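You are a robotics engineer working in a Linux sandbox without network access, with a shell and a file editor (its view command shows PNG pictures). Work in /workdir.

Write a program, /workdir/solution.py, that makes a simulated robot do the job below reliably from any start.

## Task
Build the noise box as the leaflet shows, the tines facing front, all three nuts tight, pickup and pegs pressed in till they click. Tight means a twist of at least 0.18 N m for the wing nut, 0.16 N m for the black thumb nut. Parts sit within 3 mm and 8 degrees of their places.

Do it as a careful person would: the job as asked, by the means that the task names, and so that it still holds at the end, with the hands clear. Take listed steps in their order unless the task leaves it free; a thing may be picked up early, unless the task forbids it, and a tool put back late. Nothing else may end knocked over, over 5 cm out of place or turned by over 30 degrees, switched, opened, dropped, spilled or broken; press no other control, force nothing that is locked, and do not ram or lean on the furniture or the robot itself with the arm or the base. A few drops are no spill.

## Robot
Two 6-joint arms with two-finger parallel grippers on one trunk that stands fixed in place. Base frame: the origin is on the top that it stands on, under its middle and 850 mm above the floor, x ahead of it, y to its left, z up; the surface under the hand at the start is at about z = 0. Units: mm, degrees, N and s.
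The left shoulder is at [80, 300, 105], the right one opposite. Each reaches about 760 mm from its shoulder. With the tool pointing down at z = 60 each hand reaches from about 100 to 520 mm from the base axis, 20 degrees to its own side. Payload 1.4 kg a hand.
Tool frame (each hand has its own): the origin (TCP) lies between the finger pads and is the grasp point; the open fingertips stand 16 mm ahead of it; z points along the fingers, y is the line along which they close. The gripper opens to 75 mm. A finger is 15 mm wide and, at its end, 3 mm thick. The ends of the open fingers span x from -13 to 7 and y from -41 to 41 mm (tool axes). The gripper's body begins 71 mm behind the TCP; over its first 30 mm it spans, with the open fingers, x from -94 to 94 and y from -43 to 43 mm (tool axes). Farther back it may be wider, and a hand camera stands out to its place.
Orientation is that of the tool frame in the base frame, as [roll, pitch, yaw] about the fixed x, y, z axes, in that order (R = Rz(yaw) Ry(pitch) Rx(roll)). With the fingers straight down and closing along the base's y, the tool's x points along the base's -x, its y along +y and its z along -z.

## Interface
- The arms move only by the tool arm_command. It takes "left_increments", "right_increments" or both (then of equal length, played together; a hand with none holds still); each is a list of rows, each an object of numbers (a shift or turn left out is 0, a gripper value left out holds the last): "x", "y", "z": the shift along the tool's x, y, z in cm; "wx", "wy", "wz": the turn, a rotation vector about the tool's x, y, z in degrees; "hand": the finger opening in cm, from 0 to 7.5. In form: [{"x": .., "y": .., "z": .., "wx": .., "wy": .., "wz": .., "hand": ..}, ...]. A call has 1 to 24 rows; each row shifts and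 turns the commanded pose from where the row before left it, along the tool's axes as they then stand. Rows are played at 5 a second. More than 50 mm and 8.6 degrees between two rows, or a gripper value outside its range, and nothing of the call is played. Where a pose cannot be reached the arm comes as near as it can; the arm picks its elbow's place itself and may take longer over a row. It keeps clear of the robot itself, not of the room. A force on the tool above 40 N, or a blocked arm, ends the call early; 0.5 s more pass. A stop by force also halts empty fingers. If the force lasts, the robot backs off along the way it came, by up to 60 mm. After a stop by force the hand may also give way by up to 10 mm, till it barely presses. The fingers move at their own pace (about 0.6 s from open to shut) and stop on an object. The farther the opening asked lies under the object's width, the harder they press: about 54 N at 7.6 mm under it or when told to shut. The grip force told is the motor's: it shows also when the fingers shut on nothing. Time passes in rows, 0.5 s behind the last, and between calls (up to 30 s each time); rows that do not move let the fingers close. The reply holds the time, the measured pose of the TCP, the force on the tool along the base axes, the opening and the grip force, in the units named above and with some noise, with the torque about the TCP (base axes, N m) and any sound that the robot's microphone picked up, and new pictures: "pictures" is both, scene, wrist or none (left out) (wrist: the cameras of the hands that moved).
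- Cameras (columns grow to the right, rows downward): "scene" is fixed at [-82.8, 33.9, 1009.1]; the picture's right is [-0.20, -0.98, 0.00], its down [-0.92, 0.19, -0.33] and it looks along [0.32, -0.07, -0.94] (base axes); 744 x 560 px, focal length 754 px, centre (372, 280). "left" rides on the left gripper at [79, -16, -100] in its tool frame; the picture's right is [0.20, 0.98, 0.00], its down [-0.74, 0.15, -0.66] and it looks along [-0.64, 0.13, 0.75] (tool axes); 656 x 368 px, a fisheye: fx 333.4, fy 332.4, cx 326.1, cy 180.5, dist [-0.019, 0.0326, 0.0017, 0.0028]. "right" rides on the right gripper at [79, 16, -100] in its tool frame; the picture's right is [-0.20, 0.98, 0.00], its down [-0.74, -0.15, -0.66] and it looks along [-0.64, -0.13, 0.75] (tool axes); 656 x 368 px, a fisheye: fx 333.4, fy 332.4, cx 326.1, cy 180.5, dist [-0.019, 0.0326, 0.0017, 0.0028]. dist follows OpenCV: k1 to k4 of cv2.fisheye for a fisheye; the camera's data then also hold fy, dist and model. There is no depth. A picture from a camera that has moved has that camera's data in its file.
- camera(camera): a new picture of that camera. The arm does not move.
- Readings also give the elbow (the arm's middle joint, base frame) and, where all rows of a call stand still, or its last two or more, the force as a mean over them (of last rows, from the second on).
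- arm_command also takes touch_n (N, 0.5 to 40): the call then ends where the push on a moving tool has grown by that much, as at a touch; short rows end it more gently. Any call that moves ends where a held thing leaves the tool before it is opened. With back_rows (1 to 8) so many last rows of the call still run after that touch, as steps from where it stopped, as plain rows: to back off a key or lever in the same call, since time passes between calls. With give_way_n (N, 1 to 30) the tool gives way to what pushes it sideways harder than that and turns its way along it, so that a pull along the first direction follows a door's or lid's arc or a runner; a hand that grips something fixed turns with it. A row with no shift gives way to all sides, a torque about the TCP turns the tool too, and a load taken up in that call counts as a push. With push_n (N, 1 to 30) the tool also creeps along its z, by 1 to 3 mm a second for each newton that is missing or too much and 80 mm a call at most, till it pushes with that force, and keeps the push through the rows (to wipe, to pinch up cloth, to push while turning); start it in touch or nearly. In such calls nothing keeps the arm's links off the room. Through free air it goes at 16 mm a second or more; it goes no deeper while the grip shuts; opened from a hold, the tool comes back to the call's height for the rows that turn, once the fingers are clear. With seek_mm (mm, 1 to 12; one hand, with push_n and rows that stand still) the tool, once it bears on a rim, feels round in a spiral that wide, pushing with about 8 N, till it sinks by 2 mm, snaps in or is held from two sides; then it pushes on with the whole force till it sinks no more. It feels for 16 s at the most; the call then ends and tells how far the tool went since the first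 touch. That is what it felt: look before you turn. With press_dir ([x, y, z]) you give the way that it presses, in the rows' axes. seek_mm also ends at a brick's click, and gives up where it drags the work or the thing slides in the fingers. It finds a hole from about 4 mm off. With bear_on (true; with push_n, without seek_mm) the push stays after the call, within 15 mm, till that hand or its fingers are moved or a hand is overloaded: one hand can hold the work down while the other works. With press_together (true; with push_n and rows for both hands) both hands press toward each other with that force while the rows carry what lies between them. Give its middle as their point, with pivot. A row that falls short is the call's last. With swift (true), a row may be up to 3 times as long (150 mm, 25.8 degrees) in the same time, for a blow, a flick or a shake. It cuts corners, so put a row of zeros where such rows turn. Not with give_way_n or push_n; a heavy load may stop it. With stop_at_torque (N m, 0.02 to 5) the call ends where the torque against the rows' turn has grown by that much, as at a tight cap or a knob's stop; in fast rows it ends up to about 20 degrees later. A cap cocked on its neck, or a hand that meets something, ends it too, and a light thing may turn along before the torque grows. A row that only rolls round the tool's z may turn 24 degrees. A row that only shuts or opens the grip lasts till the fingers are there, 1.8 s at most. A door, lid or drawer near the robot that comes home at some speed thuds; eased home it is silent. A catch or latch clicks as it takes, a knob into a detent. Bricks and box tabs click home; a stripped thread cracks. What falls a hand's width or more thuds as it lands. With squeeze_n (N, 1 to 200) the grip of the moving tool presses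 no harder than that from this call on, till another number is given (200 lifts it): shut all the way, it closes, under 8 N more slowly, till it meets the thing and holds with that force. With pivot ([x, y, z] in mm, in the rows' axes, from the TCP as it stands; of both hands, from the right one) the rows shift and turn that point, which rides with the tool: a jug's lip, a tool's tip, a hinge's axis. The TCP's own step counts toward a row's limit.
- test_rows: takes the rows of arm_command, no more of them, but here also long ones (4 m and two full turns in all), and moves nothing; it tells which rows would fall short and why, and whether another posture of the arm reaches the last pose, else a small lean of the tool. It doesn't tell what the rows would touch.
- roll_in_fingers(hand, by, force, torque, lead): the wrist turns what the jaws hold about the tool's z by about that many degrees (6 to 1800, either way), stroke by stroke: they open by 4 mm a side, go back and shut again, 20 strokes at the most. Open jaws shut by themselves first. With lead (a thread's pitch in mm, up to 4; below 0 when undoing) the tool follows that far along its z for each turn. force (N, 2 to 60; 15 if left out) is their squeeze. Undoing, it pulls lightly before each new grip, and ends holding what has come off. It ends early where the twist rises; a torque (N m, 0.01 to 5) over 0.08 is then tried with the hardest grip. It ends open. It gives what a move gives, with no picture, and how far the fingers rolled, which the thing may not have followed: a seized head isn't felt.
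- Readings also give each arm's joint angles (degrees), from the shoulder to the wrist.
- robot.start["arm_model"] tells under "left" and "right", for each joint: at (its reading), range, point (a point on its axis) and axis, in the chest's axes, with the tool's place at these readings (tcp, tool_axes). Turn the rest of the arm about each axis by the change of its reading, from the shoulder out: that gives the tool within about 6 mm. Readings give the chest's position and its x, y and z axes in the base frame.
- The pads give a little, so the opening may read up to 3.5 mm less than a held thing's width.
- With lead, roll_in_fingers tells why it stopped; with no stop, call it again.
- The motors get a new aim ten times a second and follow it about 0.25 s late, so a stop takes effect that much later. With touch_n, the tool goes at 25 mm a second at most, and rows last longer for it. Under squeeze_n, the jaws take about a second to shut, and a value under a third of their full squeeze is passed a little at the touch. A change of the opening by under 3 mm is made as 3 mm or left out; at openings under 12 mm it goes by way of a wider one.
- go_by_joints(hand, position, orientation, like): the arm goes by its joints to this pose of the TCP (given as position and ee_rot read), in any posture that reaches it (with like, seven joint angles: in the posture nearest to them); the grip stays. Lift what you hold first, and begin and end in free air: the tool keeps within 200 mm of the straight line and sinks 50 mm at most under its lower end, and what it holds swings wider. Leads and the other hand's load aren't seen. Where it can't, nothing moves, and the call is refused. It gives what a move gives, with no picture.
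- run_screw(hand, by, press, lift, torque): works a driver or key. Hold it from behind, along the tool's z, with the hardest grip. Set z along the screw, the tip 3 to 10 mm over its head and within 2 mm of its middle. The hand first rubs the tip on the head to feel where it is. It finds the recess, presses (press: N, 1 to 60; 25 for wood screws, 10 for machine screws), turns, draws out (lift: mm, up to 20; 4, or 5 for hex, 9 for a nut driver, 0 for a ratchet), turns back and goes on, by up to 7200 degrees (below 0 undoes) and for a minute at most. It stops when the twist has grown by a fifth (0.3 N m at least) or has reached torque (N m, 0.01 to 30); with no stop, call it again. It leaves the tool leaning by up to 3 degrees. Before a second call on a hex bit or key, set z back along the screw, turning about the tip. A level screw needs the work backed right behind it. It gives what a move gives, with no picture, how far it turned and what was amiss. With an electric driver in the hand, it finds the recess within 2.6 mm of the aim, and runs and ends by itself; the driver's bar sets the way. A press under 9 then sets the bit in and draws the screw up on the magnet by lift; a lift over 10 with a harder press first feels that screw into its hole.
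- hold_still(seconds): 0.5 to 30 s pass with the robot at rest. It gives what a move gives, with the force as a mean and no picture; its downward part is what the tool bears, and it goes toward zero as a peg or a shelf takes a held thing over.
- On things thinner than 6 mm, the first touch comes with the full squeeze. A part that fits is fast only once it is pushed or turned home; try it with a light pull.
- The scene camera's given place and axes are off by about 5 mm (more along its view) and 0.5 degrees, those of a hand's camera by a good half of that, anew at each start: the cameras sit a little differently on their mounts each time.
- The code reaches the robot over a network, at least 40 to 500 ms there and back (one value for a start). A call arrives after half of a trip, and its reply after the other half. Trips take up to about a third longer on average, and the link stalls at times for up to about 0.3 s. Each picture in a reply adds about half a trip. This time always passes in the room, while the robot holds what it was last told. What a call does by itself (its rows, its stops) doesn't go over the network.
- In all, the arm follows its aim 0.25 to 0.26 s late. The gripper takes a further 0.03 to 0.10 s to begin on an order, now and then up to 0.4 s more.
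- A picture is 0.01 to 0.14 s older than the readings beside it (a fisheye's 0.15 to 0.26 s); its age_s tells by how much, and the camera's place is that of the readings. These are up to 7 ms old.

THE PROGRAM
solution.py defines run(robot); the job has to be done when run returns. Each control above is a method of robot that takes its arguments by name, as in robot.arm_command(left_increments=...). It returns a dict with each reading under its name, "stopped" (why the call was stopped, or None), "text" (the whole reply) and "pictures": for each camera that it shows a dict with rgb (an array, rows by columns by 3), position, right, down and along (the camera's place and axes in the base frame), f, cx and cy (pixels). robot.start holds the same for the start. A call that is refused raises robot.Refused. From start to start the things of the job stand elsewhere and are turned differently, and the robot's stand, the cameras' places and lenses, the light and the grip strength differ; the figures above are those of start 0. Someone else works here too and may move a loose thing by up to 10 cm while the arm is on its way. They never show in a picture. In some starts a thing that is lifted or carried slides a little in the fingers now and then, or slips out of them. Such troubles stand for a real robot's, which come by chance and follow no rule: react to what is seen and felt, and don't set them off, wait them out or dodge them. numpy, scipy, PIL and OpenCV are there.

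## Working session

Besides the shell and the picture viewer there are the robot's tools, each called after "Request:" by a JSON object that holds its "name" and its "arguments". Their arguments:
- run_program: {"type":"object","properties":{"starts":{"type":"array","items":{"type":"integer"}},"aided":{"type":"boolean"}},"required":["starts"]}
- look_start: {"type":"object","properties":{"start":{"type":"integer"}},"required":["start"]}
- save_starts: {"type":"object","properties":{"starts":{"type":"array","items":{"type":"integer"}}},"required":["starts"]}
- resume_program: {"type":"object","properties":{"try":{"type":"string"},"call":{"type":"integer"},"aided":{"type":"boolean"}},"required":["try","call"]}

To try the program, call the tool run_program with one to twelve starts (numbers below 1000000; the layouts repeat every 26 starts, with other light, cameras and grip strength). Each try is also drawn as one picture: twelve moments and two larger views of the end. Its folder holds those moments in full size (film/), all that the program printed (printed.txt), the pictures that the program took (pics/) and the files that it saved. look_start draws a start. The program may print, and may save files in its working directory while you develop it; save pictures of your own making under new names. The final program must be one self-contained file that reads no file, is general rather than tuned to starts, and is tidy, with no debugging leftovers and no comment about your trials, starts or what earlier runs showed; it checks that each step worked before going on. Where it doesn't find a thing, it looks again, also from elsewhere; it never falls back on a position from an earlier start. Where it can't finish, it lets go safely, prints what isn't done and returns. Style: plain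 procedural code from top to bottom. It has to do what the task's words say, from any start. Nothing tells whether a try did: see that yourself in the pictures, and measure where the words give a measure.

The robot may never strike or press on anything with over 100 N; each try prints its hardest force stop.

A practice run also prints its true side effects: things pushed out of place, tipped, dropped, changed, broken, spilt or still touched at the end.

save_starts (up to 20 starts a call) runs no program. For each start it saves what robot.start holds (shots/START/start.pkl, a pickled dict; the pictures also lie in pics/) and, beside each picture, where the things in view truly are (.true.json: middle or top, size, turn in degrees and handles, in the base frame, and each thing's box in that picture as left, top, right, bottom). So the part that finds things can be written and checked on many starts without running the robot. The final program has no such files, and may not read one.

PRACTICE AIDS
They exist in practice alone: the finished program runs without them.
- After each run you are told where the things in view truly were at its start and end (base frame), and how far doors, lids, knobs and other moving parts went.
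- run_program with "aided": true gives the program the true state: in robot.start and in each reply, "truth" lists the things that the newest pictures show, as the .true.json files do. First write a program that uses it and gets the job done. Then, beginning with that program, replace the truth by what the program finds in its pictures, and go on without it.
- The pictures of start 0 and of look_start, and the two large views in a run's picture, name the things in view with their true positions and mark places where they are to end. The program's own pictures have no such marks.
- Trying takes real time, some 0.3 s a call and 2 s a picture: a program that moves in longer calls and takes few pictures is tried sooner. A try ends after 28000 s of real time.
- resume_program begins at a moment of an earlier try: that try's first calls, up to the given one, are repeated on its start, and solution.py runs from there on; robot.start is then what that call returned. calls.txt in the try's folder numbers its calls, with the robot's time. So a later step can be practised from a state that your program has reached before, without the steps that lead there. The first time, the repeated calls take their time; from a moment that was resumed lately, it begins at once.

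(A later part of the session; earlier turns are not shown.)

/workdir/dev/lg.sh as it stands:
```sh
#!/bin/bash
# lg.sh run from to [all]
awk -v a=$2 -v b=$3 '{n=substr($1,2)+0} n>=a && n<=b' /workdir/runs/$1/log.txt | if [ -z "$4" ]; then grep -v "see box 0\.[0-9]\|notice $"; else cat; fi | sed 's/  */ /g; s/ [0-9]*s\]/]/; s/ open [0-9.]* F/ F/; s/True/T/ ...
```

Request:
{"name": "run_program", "arguments": {"starts": [177,178,179,180,181,182,183,184,185,186,187,188], "aided": true}}

```text
start 177: the program ran to its end; ended at 2325 s after 898 calls; force stops 0; side effects: none; picture: runs/041_start177/film.png
truly, at the start (base frame, mm): noise box body middle [207.0, -43.0, 55.0], turned -84.0 degrees; walnut bridge middle [372.0, -279.0, 5.0], turned -97.0 degrees; tine comb middle [395.0, 112.0, 5.0], turned -81.0 degrees; long black sleeve middle [211.0, -256.0, 15.0], turned -75.0 degrees; large bell middle [170.0, -324.0, 12.0], turned -72.0 degrees; short white sleeve middle [254.0, -209.0, 11.0], turned -73.0 degrees; small bell middle [249.0, -305.0, 10.0], turned -90.0 degrees; wing nut middle [404.0, -49.0, 9.0], turned -17.0 degrees; wing nut middle [370.0, -5.0, 9.0], turned 38.0 degrees; orange pickup middle [377.0, -139.0, 11.0], turned -83.0 degrees; black thumb nut middle [362.0, -192.0, 5.0], turned -55.0 degrees; short spring peg middle [259.0, 175.0, 36.0], turned -79.0 degrees; long spring peg middle [294.0, 227.0, 50.0], turned -79.0 degrees; red tone peg middle [207.0, 210.0, 35.0], turned -79.0 degrees; yellow tone peg middle [302.0, 183.0, 43.0], turned -79.0 degrees; green tone peg middle [215.0, 167.0, 51.0], turned -79.0 degrees
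truly, at the end (base frame, mm): noise box body middle [206.0, -43.0, 55.0], turned -84.0 degrees; walnut bridge middle [187.0, 23.0, 48.0], turned -84.0 degrees; tine comb middle [163.0, 21.0, 57.0], turned -83.0 degrees; large bell middle [188.0, -132.0, 64.0], turned 38.0 degrees; small bell middle [187.0, -131.0, 91.0], turned -25.0 degrees; wing nut middle [184.0, 53.0, 70.0], turned 122.0 degrees; wing nut middle [190.0, -6.0, 70.0], turned 133.0 degrees; orange pickup middle [178.0, -60.0, 44.0], turned -34.0 degrees; black thumb nut middle [187.0, -131.0, 106.0], turned 59.0 degrees; short spring peg middle [265.0, -89.0, 61.0], turned -102.0 degrees; long spring peg middle [270.0, -137.0, 75.0], turned -85.0 degrees; red tone peg middle [249.0, 70.0, 60.0], turned -131.0 degrees; yellow tone peg middle [252.0, 36.0, 68.0], turned -146.0 degrees; green tone peg middle [256.0, 2.0, 76.0], turned -101.0 degrees; blue tone peg middle [260.0, -31.0, 84.0], turned -174.0 degrees; wooden peg rack middle [254.0, 197.0, 9.0], turned -79.0 degrees
The noise box is built.
calls 898 time 2324.5

start 178: the program ran to its end; ended at 1937 s after 906 calls; force stops 0; side effects: none; picture: runs/041_start178/film.png
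truly, at the start (base frame, mm): noise box body middle [228.0, 9.0, 55.0], turned -87.0 degrees; walnut bridge middle [412.0, -281.0, 5.0], turned -97.0 degrees; tine comb middle [393.0, 95.0, 5.0], turned -90.0 degrees; long black sleeve middle [70.0, -113.0, 15.0], turned -119.0 degrees; large bell middle [192.0, -298.0, 12.0], turned -97.0 degrees; short white sleeve middle [343.0, -217.0, 11.0], turned -100.0 degrees; small bell middle [343.0, -324.0, 10.0], turned -82.0 degrees; wing nut middle [386.0, 18.0, 9.0], turned -46.0 degrees; wing nut middle [387.0, -91.0, 9.0], turned 1.0 degrees; orange pickup middle [410.0, -158.0, 11.0], turned -119.0 degrees; black thumb nut middle [278.0, -260.0, 5.0], turned -81.0 degrees; short spring peg middle [213.0, 200.0, 36.0], turned -90.0 degrees; long spring peg middle [257.0, 244.0, 50.0], turned -90.0 degrees; red tone peg middle [169.0, 243.0, 35.0], turned -90.0 degrees; yellow tone peg middle [257.0, 200.0, 43.0], turned -90.0 degrees; green tone peg middle [169.0, 199.0, 51.0], turned -90.0 degrees
truly, at the end (base frame, mm): noise box body middle [227.0, 9.0, 55.0], turned -87.0 degrees; walnut bridge middle [211.0, 76.0, 48.0], turned -87.0 degrees; tine comb middle [187.0, 75.0, 57.0], turned -86.0 degrees; large bell middle [204.0, -79.0, 64.0], turned -3.0 degrees; small bell middle [204.0, -79.0, 91.0], turned -34.0 degrees; wing nut middle [210.0, 106.0, 70.0], turned -57.0 degrees; wing nut middle [213.0, 46.0, 70.0], turned 135.0 degrees; orange pickup middle [198.0, -7.0, 44.0], turned -70.0 degrees; black thumb nut middle [204.0, -79.0, 106.0], turned -55.0 degrees; short spring peg middle [284.0, -40.0, 61.0], turned -161.0 degrees; long spring peg middle [288.0, -89.0, 75.0], turned -102.0 degrees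; red tone peg middle [275.0, 120.0, 60.0], turned -131.0 degrees; yellow tone peg middle [277.0, 86.0, 68.0], turned -146.0 degrees; green tone peg middle [279.0, 52.0, 76.0], turned -116.0 degrees; blue tone peg middle [281.0, 18.0, 84.0], turned -101.0 degrees; wooden peg rack middle [213.0, 222.0, 9.0], turned -90.0 degrees
The noise box is built.
calls 906 time 1936.5

start 179: the program ran to its end; ended at 1971 s after 922 calls; force stops 0; side effects: none; picture: runs/041_start179/film.png
truly, at the start (base frame, mm): noise box body middle [195.0, -32.0, 55.0], turned -78.0 degrees; walnut bridge middle [373.0, -294.0, 5.0], turned -82.0 degrees; tine comb middle [367.0, 81.0, 5.0], turned -100.0 degrees; long black sleeve middle [335.0, -168.0, 15.0], turned -107.0 degrees; large bell middle [168.0, -285.0, 12.0], turned -94.0 degrees; short white sleeve middle [187.0, -218.0, 11.0], turned -114.0 degrees; small bell middle [311.0, -278.0, 10.0], turned -85.0 degrees; wing nut middle [336.0, -103.0, 9.0], turned -19.0 degrees; wing nut middle [377.0, -57.0, 9.0], turned 16.0 degrees; orange pickup middle [408.0, -136.0, 11.0], turned -103.0 degrees; black thumb nut middle [424.0, -195.0, 5.0], turned -85.0 degrees; short spring peg middle [278.0, 207.0, 36.0], turned -85.0 degrees; long spring peg middle [318.0, 255.0, 50.0], turned -85.0 degrees; red tone peg middle [230.0, 247.0, 35.0], turned -85.0 degrees; yellow tone peg middle [322.0, 211.0, 43.0], turned -85.0 degrees; green tone peg middle [234.0, 204.0, 51.0], turned -85.0 degrees
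truly, at the end (base frame, mm): noise box body middle [194.0, -32.0, 55.0], turned -78.0 degrees; walnut bridge middle [169.0, 31.0, 48.0], turned 102.0 degrees; tine comb middle [145.0, 26.0, 57.0], turned -77.0 degrees; large bell middle [185.0, -123.0, 64.0], turned 7.0 degrees; small bell middle [185.0, -123.0, 91.0], turned -45.0 degrees; wing nut middle [175.0, 2.0, 70.0], turned 143.0 degrees; wing nut middle [162.0, 61.0, 70.0], turned 144.0 degrees; orange pickup middle [168.0, -52.0, 44.0], turned -62.0 degrees; black thumb nut middle [185.0, -122.0, 106.0], turned -33.0 degrees; short spring peg middle [258.0, -72.0, 61.0], turned -123.0 degrees; long spring peg middle [269.0, -119.0, 75.0], turned -93.0 degrees; red tone peg middle [224.0, 85.0, 60.0], turned 28.0 degrees; yellow tone peg middle [232.0, 52.0, 68.0], turned -140.0 degrees; green tone peg middle [239.0, 18.0, 76.0], turned -123.0 degrees; blue tone peg middle [246.0, -15.0, 84.0], turned 175.0 degrees; wooden peg rack middle [276.0, 229.0, 9.0], turned -85.0 degrees
The noise box is built.
calls 922 time 1970.9

start 180: the program ran to its end; ended at 2380 s after 977 calls; force stops 0; side effects: none; picture: runs/041_start180/film.png
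truly, at the start (base frame, mm): noise box body middle [247.0, -16.0, 55.0], turned -113.0 degrees; walnut bridge middle [452.0, -232.0, 5.0], turned -82.0 degrees; tine comb middle [444.0, 72.0, 5.0], turned -103.0 degrees; long black sleeve middle [194.0, -213.0, 15.0], turned -118.0 degrees; large bell middle [282.0, -298.0, 12.0], turned -92.0 degrees; short white sleeve middle [396.0, -127.0, 11.0], turned -85.0 degrees; small bell middle [380.0, -331.0, 10.0], turned -74.0 degrees; wing nut middle [452.0, -27.0, 9.0], turned -38.0 degrees; wing nut middle [445.0, -91.0, 9.0], turned 19.0 degrees; orange pickup middle [448.0, -136.0, 11.0], turned -87.0 degrees; black thumb nut middle [387.0, -198.0, 5.0], turned -85.0 degrees; short spring peg middle [204.0, 184.0, 36.0], turned -90.0 degrees; long spring peg middle [248.0, 228.0, 50.0], turned -90.0 degrees; red tone peg middle [160.0, 228.0, 35.0], turned -90.0 degrees; yellow tone peg middle [248.0, 184.0, 43.0], turned -90.0 degrees; green tone peg middle [160.0, 184.0, 51.0], turned -90.0 degrees
truly, at the end (base frame, mm): noise box body middle [247.0, -15.0, 55.0], turned -113.0 degrees; walnut bridge middle [262.0, 51.0, 48.0], turned -113.0 degrees; tine comb middle [240.0, 62.0, 57.0], turned -113.0 degrees; large bell middle [187.0, -84.0, 64.0], turned -54.0 degrees; small bell middle [187.0, -84.0, 91.0], turned -38.0 degrees; wing nut middle [251.0, 24.0, 70.0], turned -48.0 degrees; wing nut middle [274.0, 80.0, 70.0], turned 22.0 degrees; orange pickup middle [214.0, -16.0, 44.0], turned -63.0 degrees; black thumb nut middle [187.0, -83.0, 106.0], turned -13.0 degrees; short spring peg middle [276.0, -84.0, 61.0], turned 173.0 degrees; long spring peg middle [256.0, -128.0, 75.0], turned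 -98.0 degrees; red tone peg middle [339.0, 63.0, 60.0], turned -157.0 degrees; yellow tone peg middle [325.0, 32.0, 68.0], turned -128.0 degrees; green tone peg middle [312.0, 0.0, 76.0], turned -95.0 degrees; blue tone peg middle [299.0, -31.0, 84.0], turned -112.0 degrees; wooden peg rack middle [206.0, 201.0, 9.0], turned -93.0 degrees
The noise box is built.
calls 977 time 2379.9

start 181: the program ran to its end; ended at 2113 s after 938 calls; force stops 0; side effects: none; picture: runs/041_start181/film.png
truly, at the start (base frame, mm): noise box body middle [223.0, -40.0, 55.0], turned -86.0 degrees; walnut bridge middle [334.0, -294.0, 5.0], turned -126.0 degrees; tine comb middle [369.0, 64.0, 5.0], turned -76.0 degrees; long black sleeve middle [212.0, -208.0, 15.0], turned -61.0 degrees; large bell middle [150.0, -289.0, 12.0], turned -85.0 degrees; short white sleeve middle [136.0, -230.0, 11.0], turned -126.0 degrees; small bell middle [243.0, -265.0, 10.0], turned -97.0 degrees; wing nut middle [348.0, -40.0, 9.0], turned 5.0 degrees; wing nut middle [421.0, -131.0, 9.0], turned 22.0 degrees; orange pickup middle [399.0, -195.0, 11.0], turned -101.0 degrees; black thumb nut middle [352.0, -118.0, 5.0], turned -102.0 degrees; short spring peg middle [287.0, 176.0, 36.0], turned -90.0 degrees; long spring peg middle [331.0, 220.0, 50.0], turned -90.0 degrees; red tone peg middle [243.0, 221.0, 35.0], turned -90.0 degrees; yellow tone peg middle [331.0, 176.0, 43.0], turned -90.0 degrees; green tone peg middle [243.0, 177.0, 51.0], turned -90.0 degrees
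truly, at the end (base frame, mm): noise box body middle [222.0, -40.0, 55.0], turned -86.0 degrees; walnut bridge middle [205.0, 27.0, 48.0], turned -86.0 degrees; tine comb middle [182.0, 26.0, 57.0], turned -87.0 degrees; large bell middle [200.0, -127.0, 64.0], turned 127.0 degrees; small bell middle [199.0, -127.0, 91.0], turned -35.0 degrees; wing nut middle [204.0, 57.0, 70.0], turned -61.0 degrees; wing nut middle [208.0, -2.0, 70.0], turned 119.0 degrees; orange pickup middle [193.0, -56.0, 44.0], turned -52.0 degrees; black thumb nut middle [200.0, -127.0, 106.0], turned -4.0 degrees; short spring peg middle [279.0, -88.0, 61.0], turned 108.0 degrees; long spring peg middle [283.0, -136.0, 75.0], turned -101.0 degrees; red tone peg middle [269.0, 72.0, 60.0], turned 19.0 degrees; yellow tone peg middle [271.0, 38.0, 68.0], turned -148.0 degrees; green tone peg middle [273.0, 4.0, 76.0], turned -117.0 degrees; blue tone peg middle [276.0, -30.0, 84.0], turned -102.0 degrees; used carbon filter middle [477.0, 460.0, 104.0]
The noise box is built.
calls 938 time 2113.4

start 182: the program ran to its end; ended at 2346 s after 987 calls; force stops 0; side effects: none; picture: runs/041_start182/film.png
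truly, at the start (base frame, mm): noise box body middle [208.0, -22.0, 55.0], turned -92.0 degrees; walnut bridge middle [323.0, -348.0, 5.0], turned -50.0 degrees; tine comb middle [361.0, 123.0, 5.0], turned -69.0 degrees; long black sleeve middle [152.0, -227.0, 15.0], turned -116.0 degrees; large bell middle [167.0, -288.0, 12.0], turned -103.0 degrees; short white sleeve middle [205.0, -225.0, 11.0], turned -102.0 degrees; small bell middle [447.0, -238.0, 10.0], turned -80.0 degrees; wing nut middle [390.0, -24.0, 9.0], turned -53.0 degrees; wing nut middle [376.0, -71.0, 9.0], turned 29.0 degrees; orange pickup middle [387.0, -169.0, 11.0], turned -111.0 degrees; black thumb nut middle [314.0, -214.0, 5.0], turned -69.0 degrees; short spring peg middle [220.0, 186.0, 36.0], turned -69.0 degrees; long spring peg middle [245.0, 242.0, 50.0], turned -69.0 degrees; red tone peg middle [163.0, 211.0, 35.0], turned -69.0 degrees; yellow tone peg middle [261.0, 201.0, 43.0], turned -69.0 degrees; green tone peg middle [179.0, 170.0, 51.0], turned -69.0 degrees
truly, at the end (base frame, mm): noise box body middle [208.0, -22.0, 55.0], turned -91.0 degrees; walnut bridge middle [198.0, 46.0, 48.0], turned 88.0 degrees; tine comb middle [174.0, 47.0, 57.0], turned -93.0 degrees; large bell middle [177.0, -107.0, 64.0], turned 89.0 degrees; small bell middle [178.0, -106.0, 91.0], turned 32.0 degrees; wing nut middle [198.0, 77.0, 70.0], turned 180.0 degrees; wing nut middle [197.0, 17.0, 70.0], turned 125.0 degrees; orange pickup middle [177.0, -35.0, 44.0], turned -52.0 degrees; black thumb nut middle [178.0, -107.0, 106.0], turned 33.0 degrees; short spring peg middle [260.0, -75.0, 61.0], turned -107.0 degrees; long spring peg middle [259.0, -123.0, 75.0], turned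 -107.0 degrees; red tone peg middle [265.0, 85.0, 60.0], turned -137.0 degrees; yellow tone peg middle [264.0, 51.0, 68.0], turned -150.0 degrees; green tone peg middle [263.0, 17.0, 76.0], turned -90.0 degrees; blue tone peg middle [262.0, -17.0, 84.0], turned -76.0 degrees; used carbon filter middle [477.0, 460.0, 104.0]
The noise box is built.
calls 987 time 2345.7

start 183: the program ran to its end; ended at 2519 s after 974 calls; force stops 0; side effects: none; picture: runs/041_start183/film.png
truly, at the start (base frame, mm): noise box body middle [247.0, 0.0, 55.0], turned -80.0 degrees; walnut bridge middle [400.0, -281.0, 5.0], turned -103.0 degrees; tine comb middle [396.0, 85.0, 5.0], turned -90.0 degrees; long black sleeve middle [170.0, -202.0, 15.0], turned -70.0 degrees; large bell middle [181.0, -279.0, 12.0], turned -118.0 degrees; short white sleeve middle [204.0, -184.0, 11.0], turned -89.0 degrees; small bell middle [281.0, -283.0, 10.0], turned -125.0 degrees; wing nut middle [405.0, -14.0, 9.0], turned -19.0 degrees; wing nut middle [397.0, -96.0, 9.0], turned 23.0 degrees; orange pickup middle [418.0, -168.0, 11.0], turned -74.0 degrees; black thumb nut middle [300.0, -173.0, 5.0], turned -104.0 degrees; short spring peg middle [229.0, 222.0, 36.0], turned -113.0 degrees; long spring peg middle [287.0, 246.0, 50.0], turned -113.0 degrees; red tone peg middle [206.0, 280.0, 35.0], turned -113.0 degrees; yellow tone peg middle [270.0, 205.0, 43.0], turned -113.0 degrees; green tone peg middle [188.0, 239.0, 51.0], turned -113.0 degrees
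truly, at the end (base frame, mm): noise box body middle [246.0, 0.0, 55.0], turned -81.0 degrees; walnut bridge middle [223.0, 64.0, 48.0], turned -81.0 degrees; tine comb middle [200.0, 61.0, 57.0], turned -80.0 degrees; large bell middle [233.0, -90.0, 64.0], turned -34.0 degrees; small bell middle [233.0, -90.0, 91.0], turned -71.0 degrees; wing nut middle [219.0, 95.0, 70.0], turned -53.0 degrees; wing nut middle [228.0, 35.0, 70.0], turned 123.0 degrees; orange pickup middle [219.0, -19.0, 44.0], turned -17.0 degrees; black thumb nut middle [233.0, -90.0, 106.0], turned 81.0 degrees; short spring peg middle [308.0, -43.0, 61.0], turned 126.0 degrees; long spring peg middle [316.0, -90.0, 75.0], turned -126.0 degrees; red tone peg middle [282.0, 115.0, 60.0], turned 100.0 degrees; yellow tone peg middle [288.0, 82.0, 68.0], turned -140.0 degrees; green tone peg middle [293.0, 48.0, 76.0], turned 174.0 degrees; blue tone peg middle [299.0, 15.0, 84.0], turned -108.0 degrees; wooden peg rack middle [238.0, 243.0, 9.0], turned -113.0 degrees
  !! call 427 arm_command None ["n't take that pose from this posture; short by 0.0 mm and 3.0 degrees)"]
pickup: the pickup is no longer in its place
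The noise box is built.
calls 974 time 2519.0

start 184: the program ran to its end; ended at 2064 s after 925 calls; force stops 0; side effects: none; picture: runs/041_start184/film.png
truly, at the start (base frame, mm): noise box body middle [276.0, -30.0, 55.0], turned -92.0 degrees; walnut bridge middle [493.0, -288.0, 5.0], turned -92.0 degrees; tine comb middle [438.0, 61.0, 5.0], turned -71.0 degrees; long black sleeve middle [131.0, -81.0, 15.0], turned -124.0 degrees; large bell middle [164.0, -256.0, 12.0], turned -113.0 degrees; short white sleeve middle [242.0, -254.0, 11.0], turned -117.0 degrees; small bell middle [376.0, -276.0, 10.0], turned -91.0 degrees; wing nut middle [438.0, -41.0, 9.0], turned -2.0 degrees; wing nut middle [403.0, -97.0, 9.0], turned 10.0 degrees; orange pickup middle [429.0, -164.0, 11.0], turned -85.0 degrees; black thumb nut middle [459.0, -103.0, 5.0], turned -100.0 degrees; short spring peg middle [359.0, 209.0, 36.0], turned -95.0 degrees; long spring peg middle [407.0, 249.0, 50.0], turned -95.0 degrees; red tone peg middle [319.0, 257.0, 35.0], turned -95.0 degrees; yellow tone peg middle [403.0, 205.0, 43.0], turned -95.0 degrees; green tone peg middle [315.0, 213.0, 51.0], turned -95.0 degrees
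truly, at the end (base frame, mm): noise box body middle [276.0, -29.0, 55.0], turned -92.0 degrees; walnut bridge middle [266.0, 38.0, 48.0], turned -93.0 degrees; tine comb middle [242.0, 40.0, 57.0], turned -92.0 degrees; large bell middle [245.0, -115.0, 64.0], turned 14.0 degrees; small bell middle [245.0, -115.0, 91.0], turned -51.0 degrees; wing nut middle [267.0, 69.0, 70.0], turned 115.0 degrees; wing nut middle [265.0, 9.0, 70.0], turned 2.0 degrees; orange pickup middle [245.0, -42.0, 44.0], turned -44.0 degrees; black thumb nut middle [245.0, -114.0, 106.0], turned -101.0 degrees; short spring peg middle [327.0, -83.0, 61.0], turned -109.0 degrees; long spring peg middle [327.0, -132.0, 75.0], turned -125.0 degrees; red tone peg middle [334.0, 77.0, 60.0], turned 10.0 degrees; yellow tone peg middle [332.0, 43.0, 68.0], turned -94.0 degrees; green tone peg middle [331.0, 9.0, 76.0], turned -110.0 degrees; blue tone peg middle [330.0, -25.0, 84.0], turned -109.0 degrees; wooden peg rack middle [361.0, 231.0, 9.0], turned -95.0 degrees
The noise box is built.
calls 925 time 2064.0

start 185: the program ran to its end; ended at 1977 s after 955 calls; force stops 0; side effects: none; picture: runs/041_start185/film.png
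truly, at the start (base frame, mm): noise box body middle [232.0, 4.0, 55.0], turned -98.0 degrees; walnut bridge middle [408.0, -264.0, 5.0], turned -112.0 degrees; tine comb middle [404.0, 125.0, 5.0], turned -71.0 degrees; long black sleeve middle [89.0, -121.0, 15.0], turned -70.0 degrees; large bell middle [217.0, -316.0, 12.0], turned -125.0 degrees; short white sleeve middle [231.0, -246.0, 11.0], turned -97.0 degrees; small bell middle [339.0, -266.0, 10.0], turned -88.0 degrees; wing nut middle [417.0, 24.0, 9.0], turned -34.0 degrees; wing nut middle [402.0, -62.0, 9.0], turned 11.0 degrees; orange pickup middle [409.0, -145.0, 11.0], turned -88.0 degrees; black thumb nut middle [363.0, -166.0, 5.0], turned -82.0 degrees; short spring peg middle [239.0, 231.0, 36.0], turned -86.0 degrees; long spring peg middle [279.0, 277.0, 50.0], turned -86.0 degrees; red tone peg middle [192.0, 272.0, 35.0], turned -86.0 degrees; yellow tone peg middle [282.0, 233.0, 43.0], turned -86.0 degrees; green tone peg middle [195.0, 228.0, 51.0], turned -86.0 degrees
truly, at the end (base frame, mm): noise box body middle [231.0, 5.0, 55.0], turned -98.0 degrees; walnut bridge middle [228.0, 73.0, 48.0], turned -98.0 degrees; tine comb middle [205.0, 77.0, 57.0], turned -98.0 degrees; large bell middle [191.0, -77.0, 64.0], turned -31.0 degrees; small bell middle [192.0, -77.0, 91.0], turned -54.0 degrees; wing nut middle [225.0, 44.0, 70.0], turned -27.0 degrees; wing nut middle [233.0, 103.0, 70.0], turned 34.0 degrees; orange pickup middle [200.0, -5.0, 44.0], turned -38.0 degrees; black thumb nut middle [192.0, -77.0, 106.0], turned 15.0 degrees; short spring peg middle [278.0, -55.0, 61.0], turned -55.0 degrees; long spring peg middle [271.0, -102.0, 75.0], turned -98.0 degrees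; red tone peg middle [300.0, 104.0, 60.0], turned 173.0 degrees; yellow tone peg middle [295.0, 70.0, 68.0], turned -112.0 degrees; green tone peg middle [291.0, 37.0, 76.0], turned -142.0 degrees; blue tone peg middle [286.0, 3.0, 84.0], turned -97.0 degrees; wooden peg rack middle [237.0, 252.0, 9.0], turned -86.0 degrees
black sleeve: the black sleeve is not seen in the fingers
The noise box is built.
calls 955 time 1977.4

start 186: the program ran to its end; ended at 1908 s after 881 calls; force stops 0; side effects: none; picture: runs/041_start186/film.png
truly, at the start (base frame, mm): noise box body middle [199.0, -18.0, 55.0], turned -83.0 degrees; walnut bridge middle [397.0, -292.0, 5.0], turned -68.0 degrees; tine comb middle [391.0, 135.0, 5.0], turned -97.0 degrees; long black sleeve middle [146.0, -232.0, 15.0], turned -80.0 degrees; large bell middle [215.0, -334.0, 12.0], turned -102.0 degrees; short white sleeve middle [360.0, -95.0, 11.0], turned -84.0 degrees; small bell middle [327.0, -314.0, 10.0], turned -74.0 degrees; wing nut middle [350.0, 27.0, 9.0], turned -17.0 degrees; wing nut middle [344.0, -41.0, 9.0], turned -18.0 degrees; orange pickup middle [393.0, -148.0, 11.0], turned -69.0 degrees; black thumb nut middle [218.0, -255.0, 5.0], turned -87.0 degrees; short spring peg middle [247.0, 237.0, 36.0], turned -89.0 degrees; long spring peg middle [291.0, 281.0, 50.0], turned -89.0 degrees; red tone peg middle [203.0, 280.0, 35.0], turned -89.0 degrees; yellow tone peg middle [291.0, 237.0, 43.0], turned -89.0 degrees; green tone peg middle [203.0, 236.0, 51.0], turned -89.0 degrees
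truly, at the end (base frame, mm): noise box body middle [199.0, -16.0, 55.0], turned -84.0 degrees; walnut bridge middle [180.0, 50.0, 48.0], turned 96.0 degrees; tine comb middle [156.0, 48.0, 57.0], turned -84.0 degrees; large bell middle [180.0, -105.0, 64.0], turned -81.0 degrees; small bell middle [181.0, -105.0, 91.0], turned -24.0 degrees; wing nut middle [183.0, 20.0, 70.0], turned -14.0 degrees; wing nut middle [176.0, 80.0, 70.0], turned -56.0 degrees; orange pickup middle [171.0, -33.0, 44.0], turned -17.0 degrees; black thumb nut middle [180.0, -105.0, 106.0], turned 46.0 degrees; short spring peg middle [258.0, -62.0, 61.0], turned -157.0 degrees; long spring peg middle [264.0, -110.0, 75.0], turned -114.0 degrees; red tone peg middle [241.0, 97.0, 60.0], turned 22.0 degrees; yellow tone peg middle [244.0, 63.0, 68.0], turned -145.0 degrees; green tone peg middle [248.0, 30.0, 76.0], turned 171.0 degrees; blue tone peg middle [252.0, -4.0, 84.0], turned 171.0 degrees; wooden peg rack middle [246.0, 259.0, 9.0], turned -89.0 degrees
The noise box is built.
calls 881 time 1908.4

start 187: the program ran to its end; ended at 2172 s after 984 calls; force stops 0; side effects: none; picture: runs/041_start187/film.png
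truly, at the start (base frame, mm): noise box body middle [260.0, -25.0, 55.0], turned -90.0 degrees; walnut bridge middle [389.0, -339.0, 5.0], turned -77.0 degrees; tine comb middle [426.0, 91.0, 5.0], turned -65.0 degrees; long black sleeve middle [357.0, -197.0, 15.0], turned -126.0 degrees; large bell middle [162.0, -258.0, 12.0], turned -89.0 degrees; short white sleeve middle [394.0, -202.0, 11.0], turned -96.0 degrees; small bell middle [501.0, -238.0, 10.0], turned -74.0 degrees; wing nut middle [391.0, -5.0, 9.0], turned -30.0 degrees; wing nut middle [430.0, -99.0, 9.0], turned 39.0 degrees; orange pickup middle [430.0, -155.0, 11.0], turned -92.0 degrees; black thumb nut middle [280.0, -258.0, 5.0], turned -59.0 degrees; short spring peg middle [231.0, 157.0, 36.0], turned -79.0 degrees; long spring peg middle [266.0, 209.0, 50.0], turned -79.0 degrees; red tone peg middle [179.0, 192.0, 35.0], turned -79.0 degrees; yellow tone peg middle [274.0, 166.0, 43.0], turned -79.0 degrees; green tone peg middle [188.0, 149.0, 51.0], turned -79.0 degrees
truly, at the end (base frame, mm): noise box body middle [260.0, -24.0, 55.0], turned -90.0 degrees; walnut bridge middle [248.0, 43.0, 48.0], turned 90.0 degrees; tine comb middle [224.0, 43.0, 57.0], turned -90.0 degrees; large bell middle [231.0, -110.0, 64.0], turned -15.0 degrees; small bell middle [232.0, -110.0, 91.0], turned -16.0 degrees; wing nut middle [248.0, 14.0, 70.0], turned -38.0 degrees; wing nut middle [248.0, 74.0, 70.0], turned 124.0 degrees; orange pickup middle [230.0, -38.0, 44.0], turned -32.0 degrees; black thumb nut middle [232.0, -110.0, 106.0], turned 49.0 degrees; short spring peg middle [314.0, -76.0, 61.0], turned -76.0 degrees; long spring peg middle [315.0, -125.0, 75.0], turned -91.0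 degrees; red tone peg middle [314.0, 84.0, 60.0], turned -125.0 degrees; yellow tone peg middle [314.0, 50.0, 68.0], turned -91.0 degrees; green tone peg middle [314.0, 16.0, 76.0], turned -106.0 degrees; blue tone peg middle [314.0, -18.0, 84.0], turned -61.0 degrees; wooden peg rack middle [227.0, 179.0, 9.0], turned -79.0 degrees
left wing nut: the fingers missed the left wing nut
The noise box is built.
calls 984 time 2171.8

start 188: the program ran to its end; ended at 2031 s after 967 calls; force stops 0; side effects: none; picture: runs/041_start188/film.png
truly, at the start (base frame, mm): noise box body middle [272.0, 15.0, 55.0], turned -90.0 degrees; walnut bridge middle [431.0, -280.0, 5.0], turned -90.0 degrees; tine comb middle [449.0, 58.0, 5.0], turned -89.0 degrees; long black sleeve middle [264.0, -177.0, 15.0], turned -119.0 degrees; large bell middle [166.0, -298.0, 12.0], turned -84.0 degrees; short white sleeve middle [196.0, -204.0, 11.0], turned -65.0 degrees; small bell middle [338.0, -284.0, 10.0], turned -104.0 degrees; wing nut middle [402.0, -33.0, 9.0], turned -7.0 degrees; wing nut middle [463.0, -25.0, 9.0], turned 36.0 degrees; orange pickup middle [383.0, -163.0, 11.0], turned -70.0 degrees; black thumb nut middle [272.0, -279.0, 5.0], turned -130.0 degrees; short spring peg middle [363.0, 203.0, 36.0], turned -75.0 degrees; long spring peg middle [392.0, 258.0, 51.0], turned -75.0 degrees; red tone peg middle [309.0, 234.0, 35.0], turned -75.0 degrees; yellow tone peg middle [406.0, 214.0, 43.0], turned -75.0 degrees; green tone peg middle [321.0, 191.0, 51.0], turned -75.0 degrees
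truly, at the end (base frame, mm): noise box body middle [272.0, 15.0, 55.0], turned -90.0 degrees; walnut bridge middle [260.0, 82.0, 48.0], turned 90.0 degrees; tine comb middle [236.0, 84.0, 57.0], turned -91.0 degrees; large bell middle [243.0, -71.0, 64.0], turned 93.0 degrees; small bell middle [242.0, -71.0, 91.0], turned -62.0 degrees; wing nut middle [260.0, 113.0, 70.0], turned -58.0 degrees; wing nut middle [260.0, 53.0, 70.0], turned 120.0 degrees; orange pickup middle [241.0, 1.0, 44.0], turned 19.0 degrees; black thumb nut middle [243.0, -71.0, 106.0], turned -5.0 degrees; short spring peg middle [325.0, -38.0, 61.0], turned -166.0 degrees; long spring peg middle [325.0, -85.0, 75.0], turned -78.0 degrees; red tone peg middle [326.0, 122.0, 60.0], turned -123.0 degrees; yellow tone peg middle [326.0, 88.0, 68.0], turned -93.0 degrees; green tone peg middle [326.0, 54.0, 76.0], turned -136.0 degrees; blue tone peg middle [326.0, 20.0, 84.0], turned -76.0 degrees; wooden peg rack middle [357.0, 224.0, 9.0], turned -75.0 degrees
The noise box is built.
calls 967 time 2031.4
```

```bash
cd /workdir; rm -rf src_v041; cp -r src src_v041; for s in 183 185 187; do n=$(grep -m1 TROUBLE runs/041_start$s/log.txt | sed 's/^\[\([0-9]*\).*/\1/'); echo "== $s $n"; dev/lg.sh 041_start$s $((n-16)) $((n+8)) | grep -v "mounted\|STATE" | cut -c1-170 | sed 's/ F \[.*//'; done; echo; grep -h "load T.*SLID" runs/041*/log.txt | sed 's/  */ /g; s/ rel \[[^]]*\]//; s/ open.*//' | cut -c1-150
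```

```text
== 183 451
[435] STOP stopped in row 3 (right hand): the torque grew by the amount asked; the commanded pose is 
[441] turned right 28 T 7 Tz 0.44 box [250.5 2.8 0 0 0 0.2]
[444] see box 1.0 0.98/1.93 253 [-1.3 -0.8 0.1 0 0.1 0.2]
[444] PLAN pickup ('right', 'tilt 16')
[448] travel right T [419.7 -164.1 82.6]
[449] see pickup 0.9 0.88/1.65 112 [-0.3 0 0.4 0 -0.1 0]
[451] see pickup 0 0.16/0.16 22 [0.2 -0.2 0.2 0 0 0]
[451] TROUBLE the pickup is no longer in its place
[455] travel right T [289.4 -298.1 357.3]
[455] PLAN pickup ('right', 'tilt 16')
[457] travel right T [422.4 -166.5 84.9]
[458] notice pickup [415.4 -100.6 0] t0 h93 moved 61
[458] PLAN pickup ('right', 'tilt 16')
== 185 487
[471] see box 1.0 0.98/1.32 308 [-0.1 -0.2 0.1 -0.1 0 0]
[471] load T 0.90/1.10 57 [0.1 0 0.2 -0.2 -0.4 0] rel [59.0 -95.7 -42.7 -0.2 -0.6 99.7] like 0.00 0.00
[472] glide T [0.3 0.2 -0.2 -0.2 0 -0.1]
[473] see box 1.0 0.98/1.35 291 [-0.6 -0.6 0.1 0 0.1 0.1]
[473] load T 0.84/1.52 53 [0 0 0 0 0 0] rel [59.5 -95.6 -18.7 -0.1 -0.5 99.7] like 0.89 0.89
[473] turn 0
[475] travel right T [196.1 -80.7 153.1]
[476] load T 0.16/0.66 10 [0.1 -0.1 -0.1 0 0 0] SLID 0.69/1.34 43 [-0.8 0.5 -3.6 -2.5 -3.6 0] rel [-2.3 0.1 75.6 -2.6 -3.2 0.5] like 0.60 0.65
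[477] settle T 1 [-0.9 0.4 -0.8 1.8 -1.2 -0.8]
[478] load T 0.63/1.28 39 [0 0 0 0 0 0] rel [0.2 0.8 75.1 -0.1 0 0.9] like 0.63 0.57
[482] settle T 4 [-0.1 -0.1 0.5 0.1 -0.2 -0.5]
[483] load T 0.65/1.31 40 [0 0 0 0 -0.1 0] rel [-0.2 -0.1 70.6 0.3 1.1 0.6] like 0.63 0.61
[484] dip 13.6 T
[485] load T 0.69/1.33 43 [0 0 0 0 0 0] rel [-1.1 0.6 56.2 -1.0 -1.9 0.5] like 0.65 0.60
[486] glide T [-2.0 -2.2 -6.7 -1.0 0.7 -0.1]
[487] load False 0.34/0.75 15 [0.1 -0.1 -0.1 0 0 0] SLID 0.70/1.01 19 [2.4 -1.3 -1.0 -11.2 -19.5 -0.2] rel [-2.9 1.9 4.1 0.6 1.1 0.1] like 0.39 0.14 F
[487] TROUBLE the black sleeve is not seen in the fingers
[490] glide T [-2.0 -2.0 -1.4 -0.6 0.5 -0.1]
[491] load T 0.36/0.76 16 [0.1 -0.1 -0.1 0 0 0] SLID 0.74/1.18 34 [1.7 -1.0 0.8 0.2 0.3 0] rel [-1.0 0.9 -0.7 0.6 1.0 0.2] like 0.39 0.51
[494] PLAN large bell ('right', 'tilt 8')
== 187 333
[319] settle T 3 [0.5 -0.4 -1.0 0 0.1 -0.5]
[322] STOP stopped in row 15 (right hand): the torque grew by the amount asked; the commanded pose is
[326] turned right 183 False 6 Tz 0.34 box [255.0 -26.8 0 0 0 -0.8]
[330] see box 1.0 0.96/1.68 276 [0.2 0 0.1 -0.1 0 0]
[332] settle T 2 [0.2 -0.2 0.8 0.2 -0.5 2.4]
[333] TROUBLE the fingers missed the left wing nut
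[339] travel right T [278.8 -300.5 339.5]
[341] travel left T [239.6 93.8 162.4]

[447 1250s] load True 0.50/0.78 23 [-0.1 0.0 -0.0 0.0 -0.0 0.0] SLID 0.62/0.92 32 [-0.9 0.5 1.4 0.2 -2.3 0.0] like 0.50 0.52
[519 1158s] load True 0.45/0.56 15 [-0.1 -0.0 -0.0 0.0 -0.0 0.0] SLID 0.83/0.98 24 [1.2 0.3 -3.4 -3.1 11.5 0.0] like 0.36 0.32
[505 1308s] load True 0.71/1.13 32 [-0.1 0.0 -0.0 0.0 -0.1 0.0] SLID 0.80/1.19 37 [-0.3 0.2 0.3 0.6 -0.3 0.0] like 0.57 0.58
[856 2127s] load True 0.60/1.17 66 [0.0 0.0 0.0 0.0 -0.1 0.0] SLID 0.70/1.28 78 [0.0 -0.3 0.5 0.1 -0.3 -0.0] like 0.79 0.79
[899 2038s] load True 0.68/1.22 52 [-0.0 -0.0 0.0 -0.1 -0.0 0.0] SLID 0.82/1.37 74 [-2.9 2.0 -2.7 2.6 3.6 0.1] like 0.62 0.59
[509 1387s] load True 0.17/0.59 11 [-0.0 -0.0 0.0 -0.0 0.1 0.0] SLID 0.89/1.31 56 [-0.0 -0.1 -1.6 -0.1 0.1 0.0] like 0.49 0.77
[499 1184s] load True 0.78/1.65 122 [-1.1 0.2 0.0 -0.0 -0.1 -0.0] SLID 0.87/1.75 135 [-1.5 0.3 0.3 -0.0 0.1 0.0] like 0.48 0.49
[562 1291s] load True 0.15/0.31 25 [-0.1 0.0 -0.1 0.0 -0.1 0.0] SLID 0.93/1.75 152 [0.1 0.0 -4.4 0.7 1.3 0.1] like 0.26 0.68
[476 1068s] load True 0.16/0.66 10 [0.1 -0.1 -0.1 0.0 0.0 0.0] SLID 0.69/1.34 43 [-0.8 0.5 -3.6 -2.5 -3.6 -0.0] like 0.60 0.65
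[491 1091s] load True 0.36/0.76 16 [0.1 -0.1 -0.1 -0.0 0.0 0.0] SLID 0.74/1.18 34 [1.7 -1.0 0.8 0.2 0.3 0.0] like 0.39 0.51
[71 146s] load True 0.63/1.47 113 [0.1 -0.0 0.0 -0.0 -0.0 0.0] SLID 0.71/1.53 129 [-0.6 0.1 0.7 -1.0 0.6 -0.2] like 0.95 0.93
[566 1290s] load True 0.65/0.92 32 [-0.0 0.0 -0.0 0.1 -0.0 0.0] SLID 0.69/0.95 34 [-0.2 0.3 0.4 0.4 -1.0 0.0] like 0.57 0.58
[811 1858s] load True 0.24/0.49 24 [-0.1 -0.1 -0.0 -0.1 0.0 -0.0] SLID 0.83/1.45 79 [-0.0 1.0 -2.9 0.7 -0.2 -0.0] like 0.15 0.80
[127 231s] load True 0.62/0.98 46 [-0.0 0.1 -0.0 -0.0 -0.1 -0.1] SLID 0.76/1.21 58 [-1.7 -0.1 1.4 0.0 -1.6 -0.1] like 0.74 0.79
[509 1129s] load True 0.66/0.87 31 [-0.1 0.0 -0.0 0.0 0.0 0.0] SLID 0.71/0.90 39 [-1.3 -0.4 1.7 1.0 -1.4 0.1] like 0.56 0.56
```

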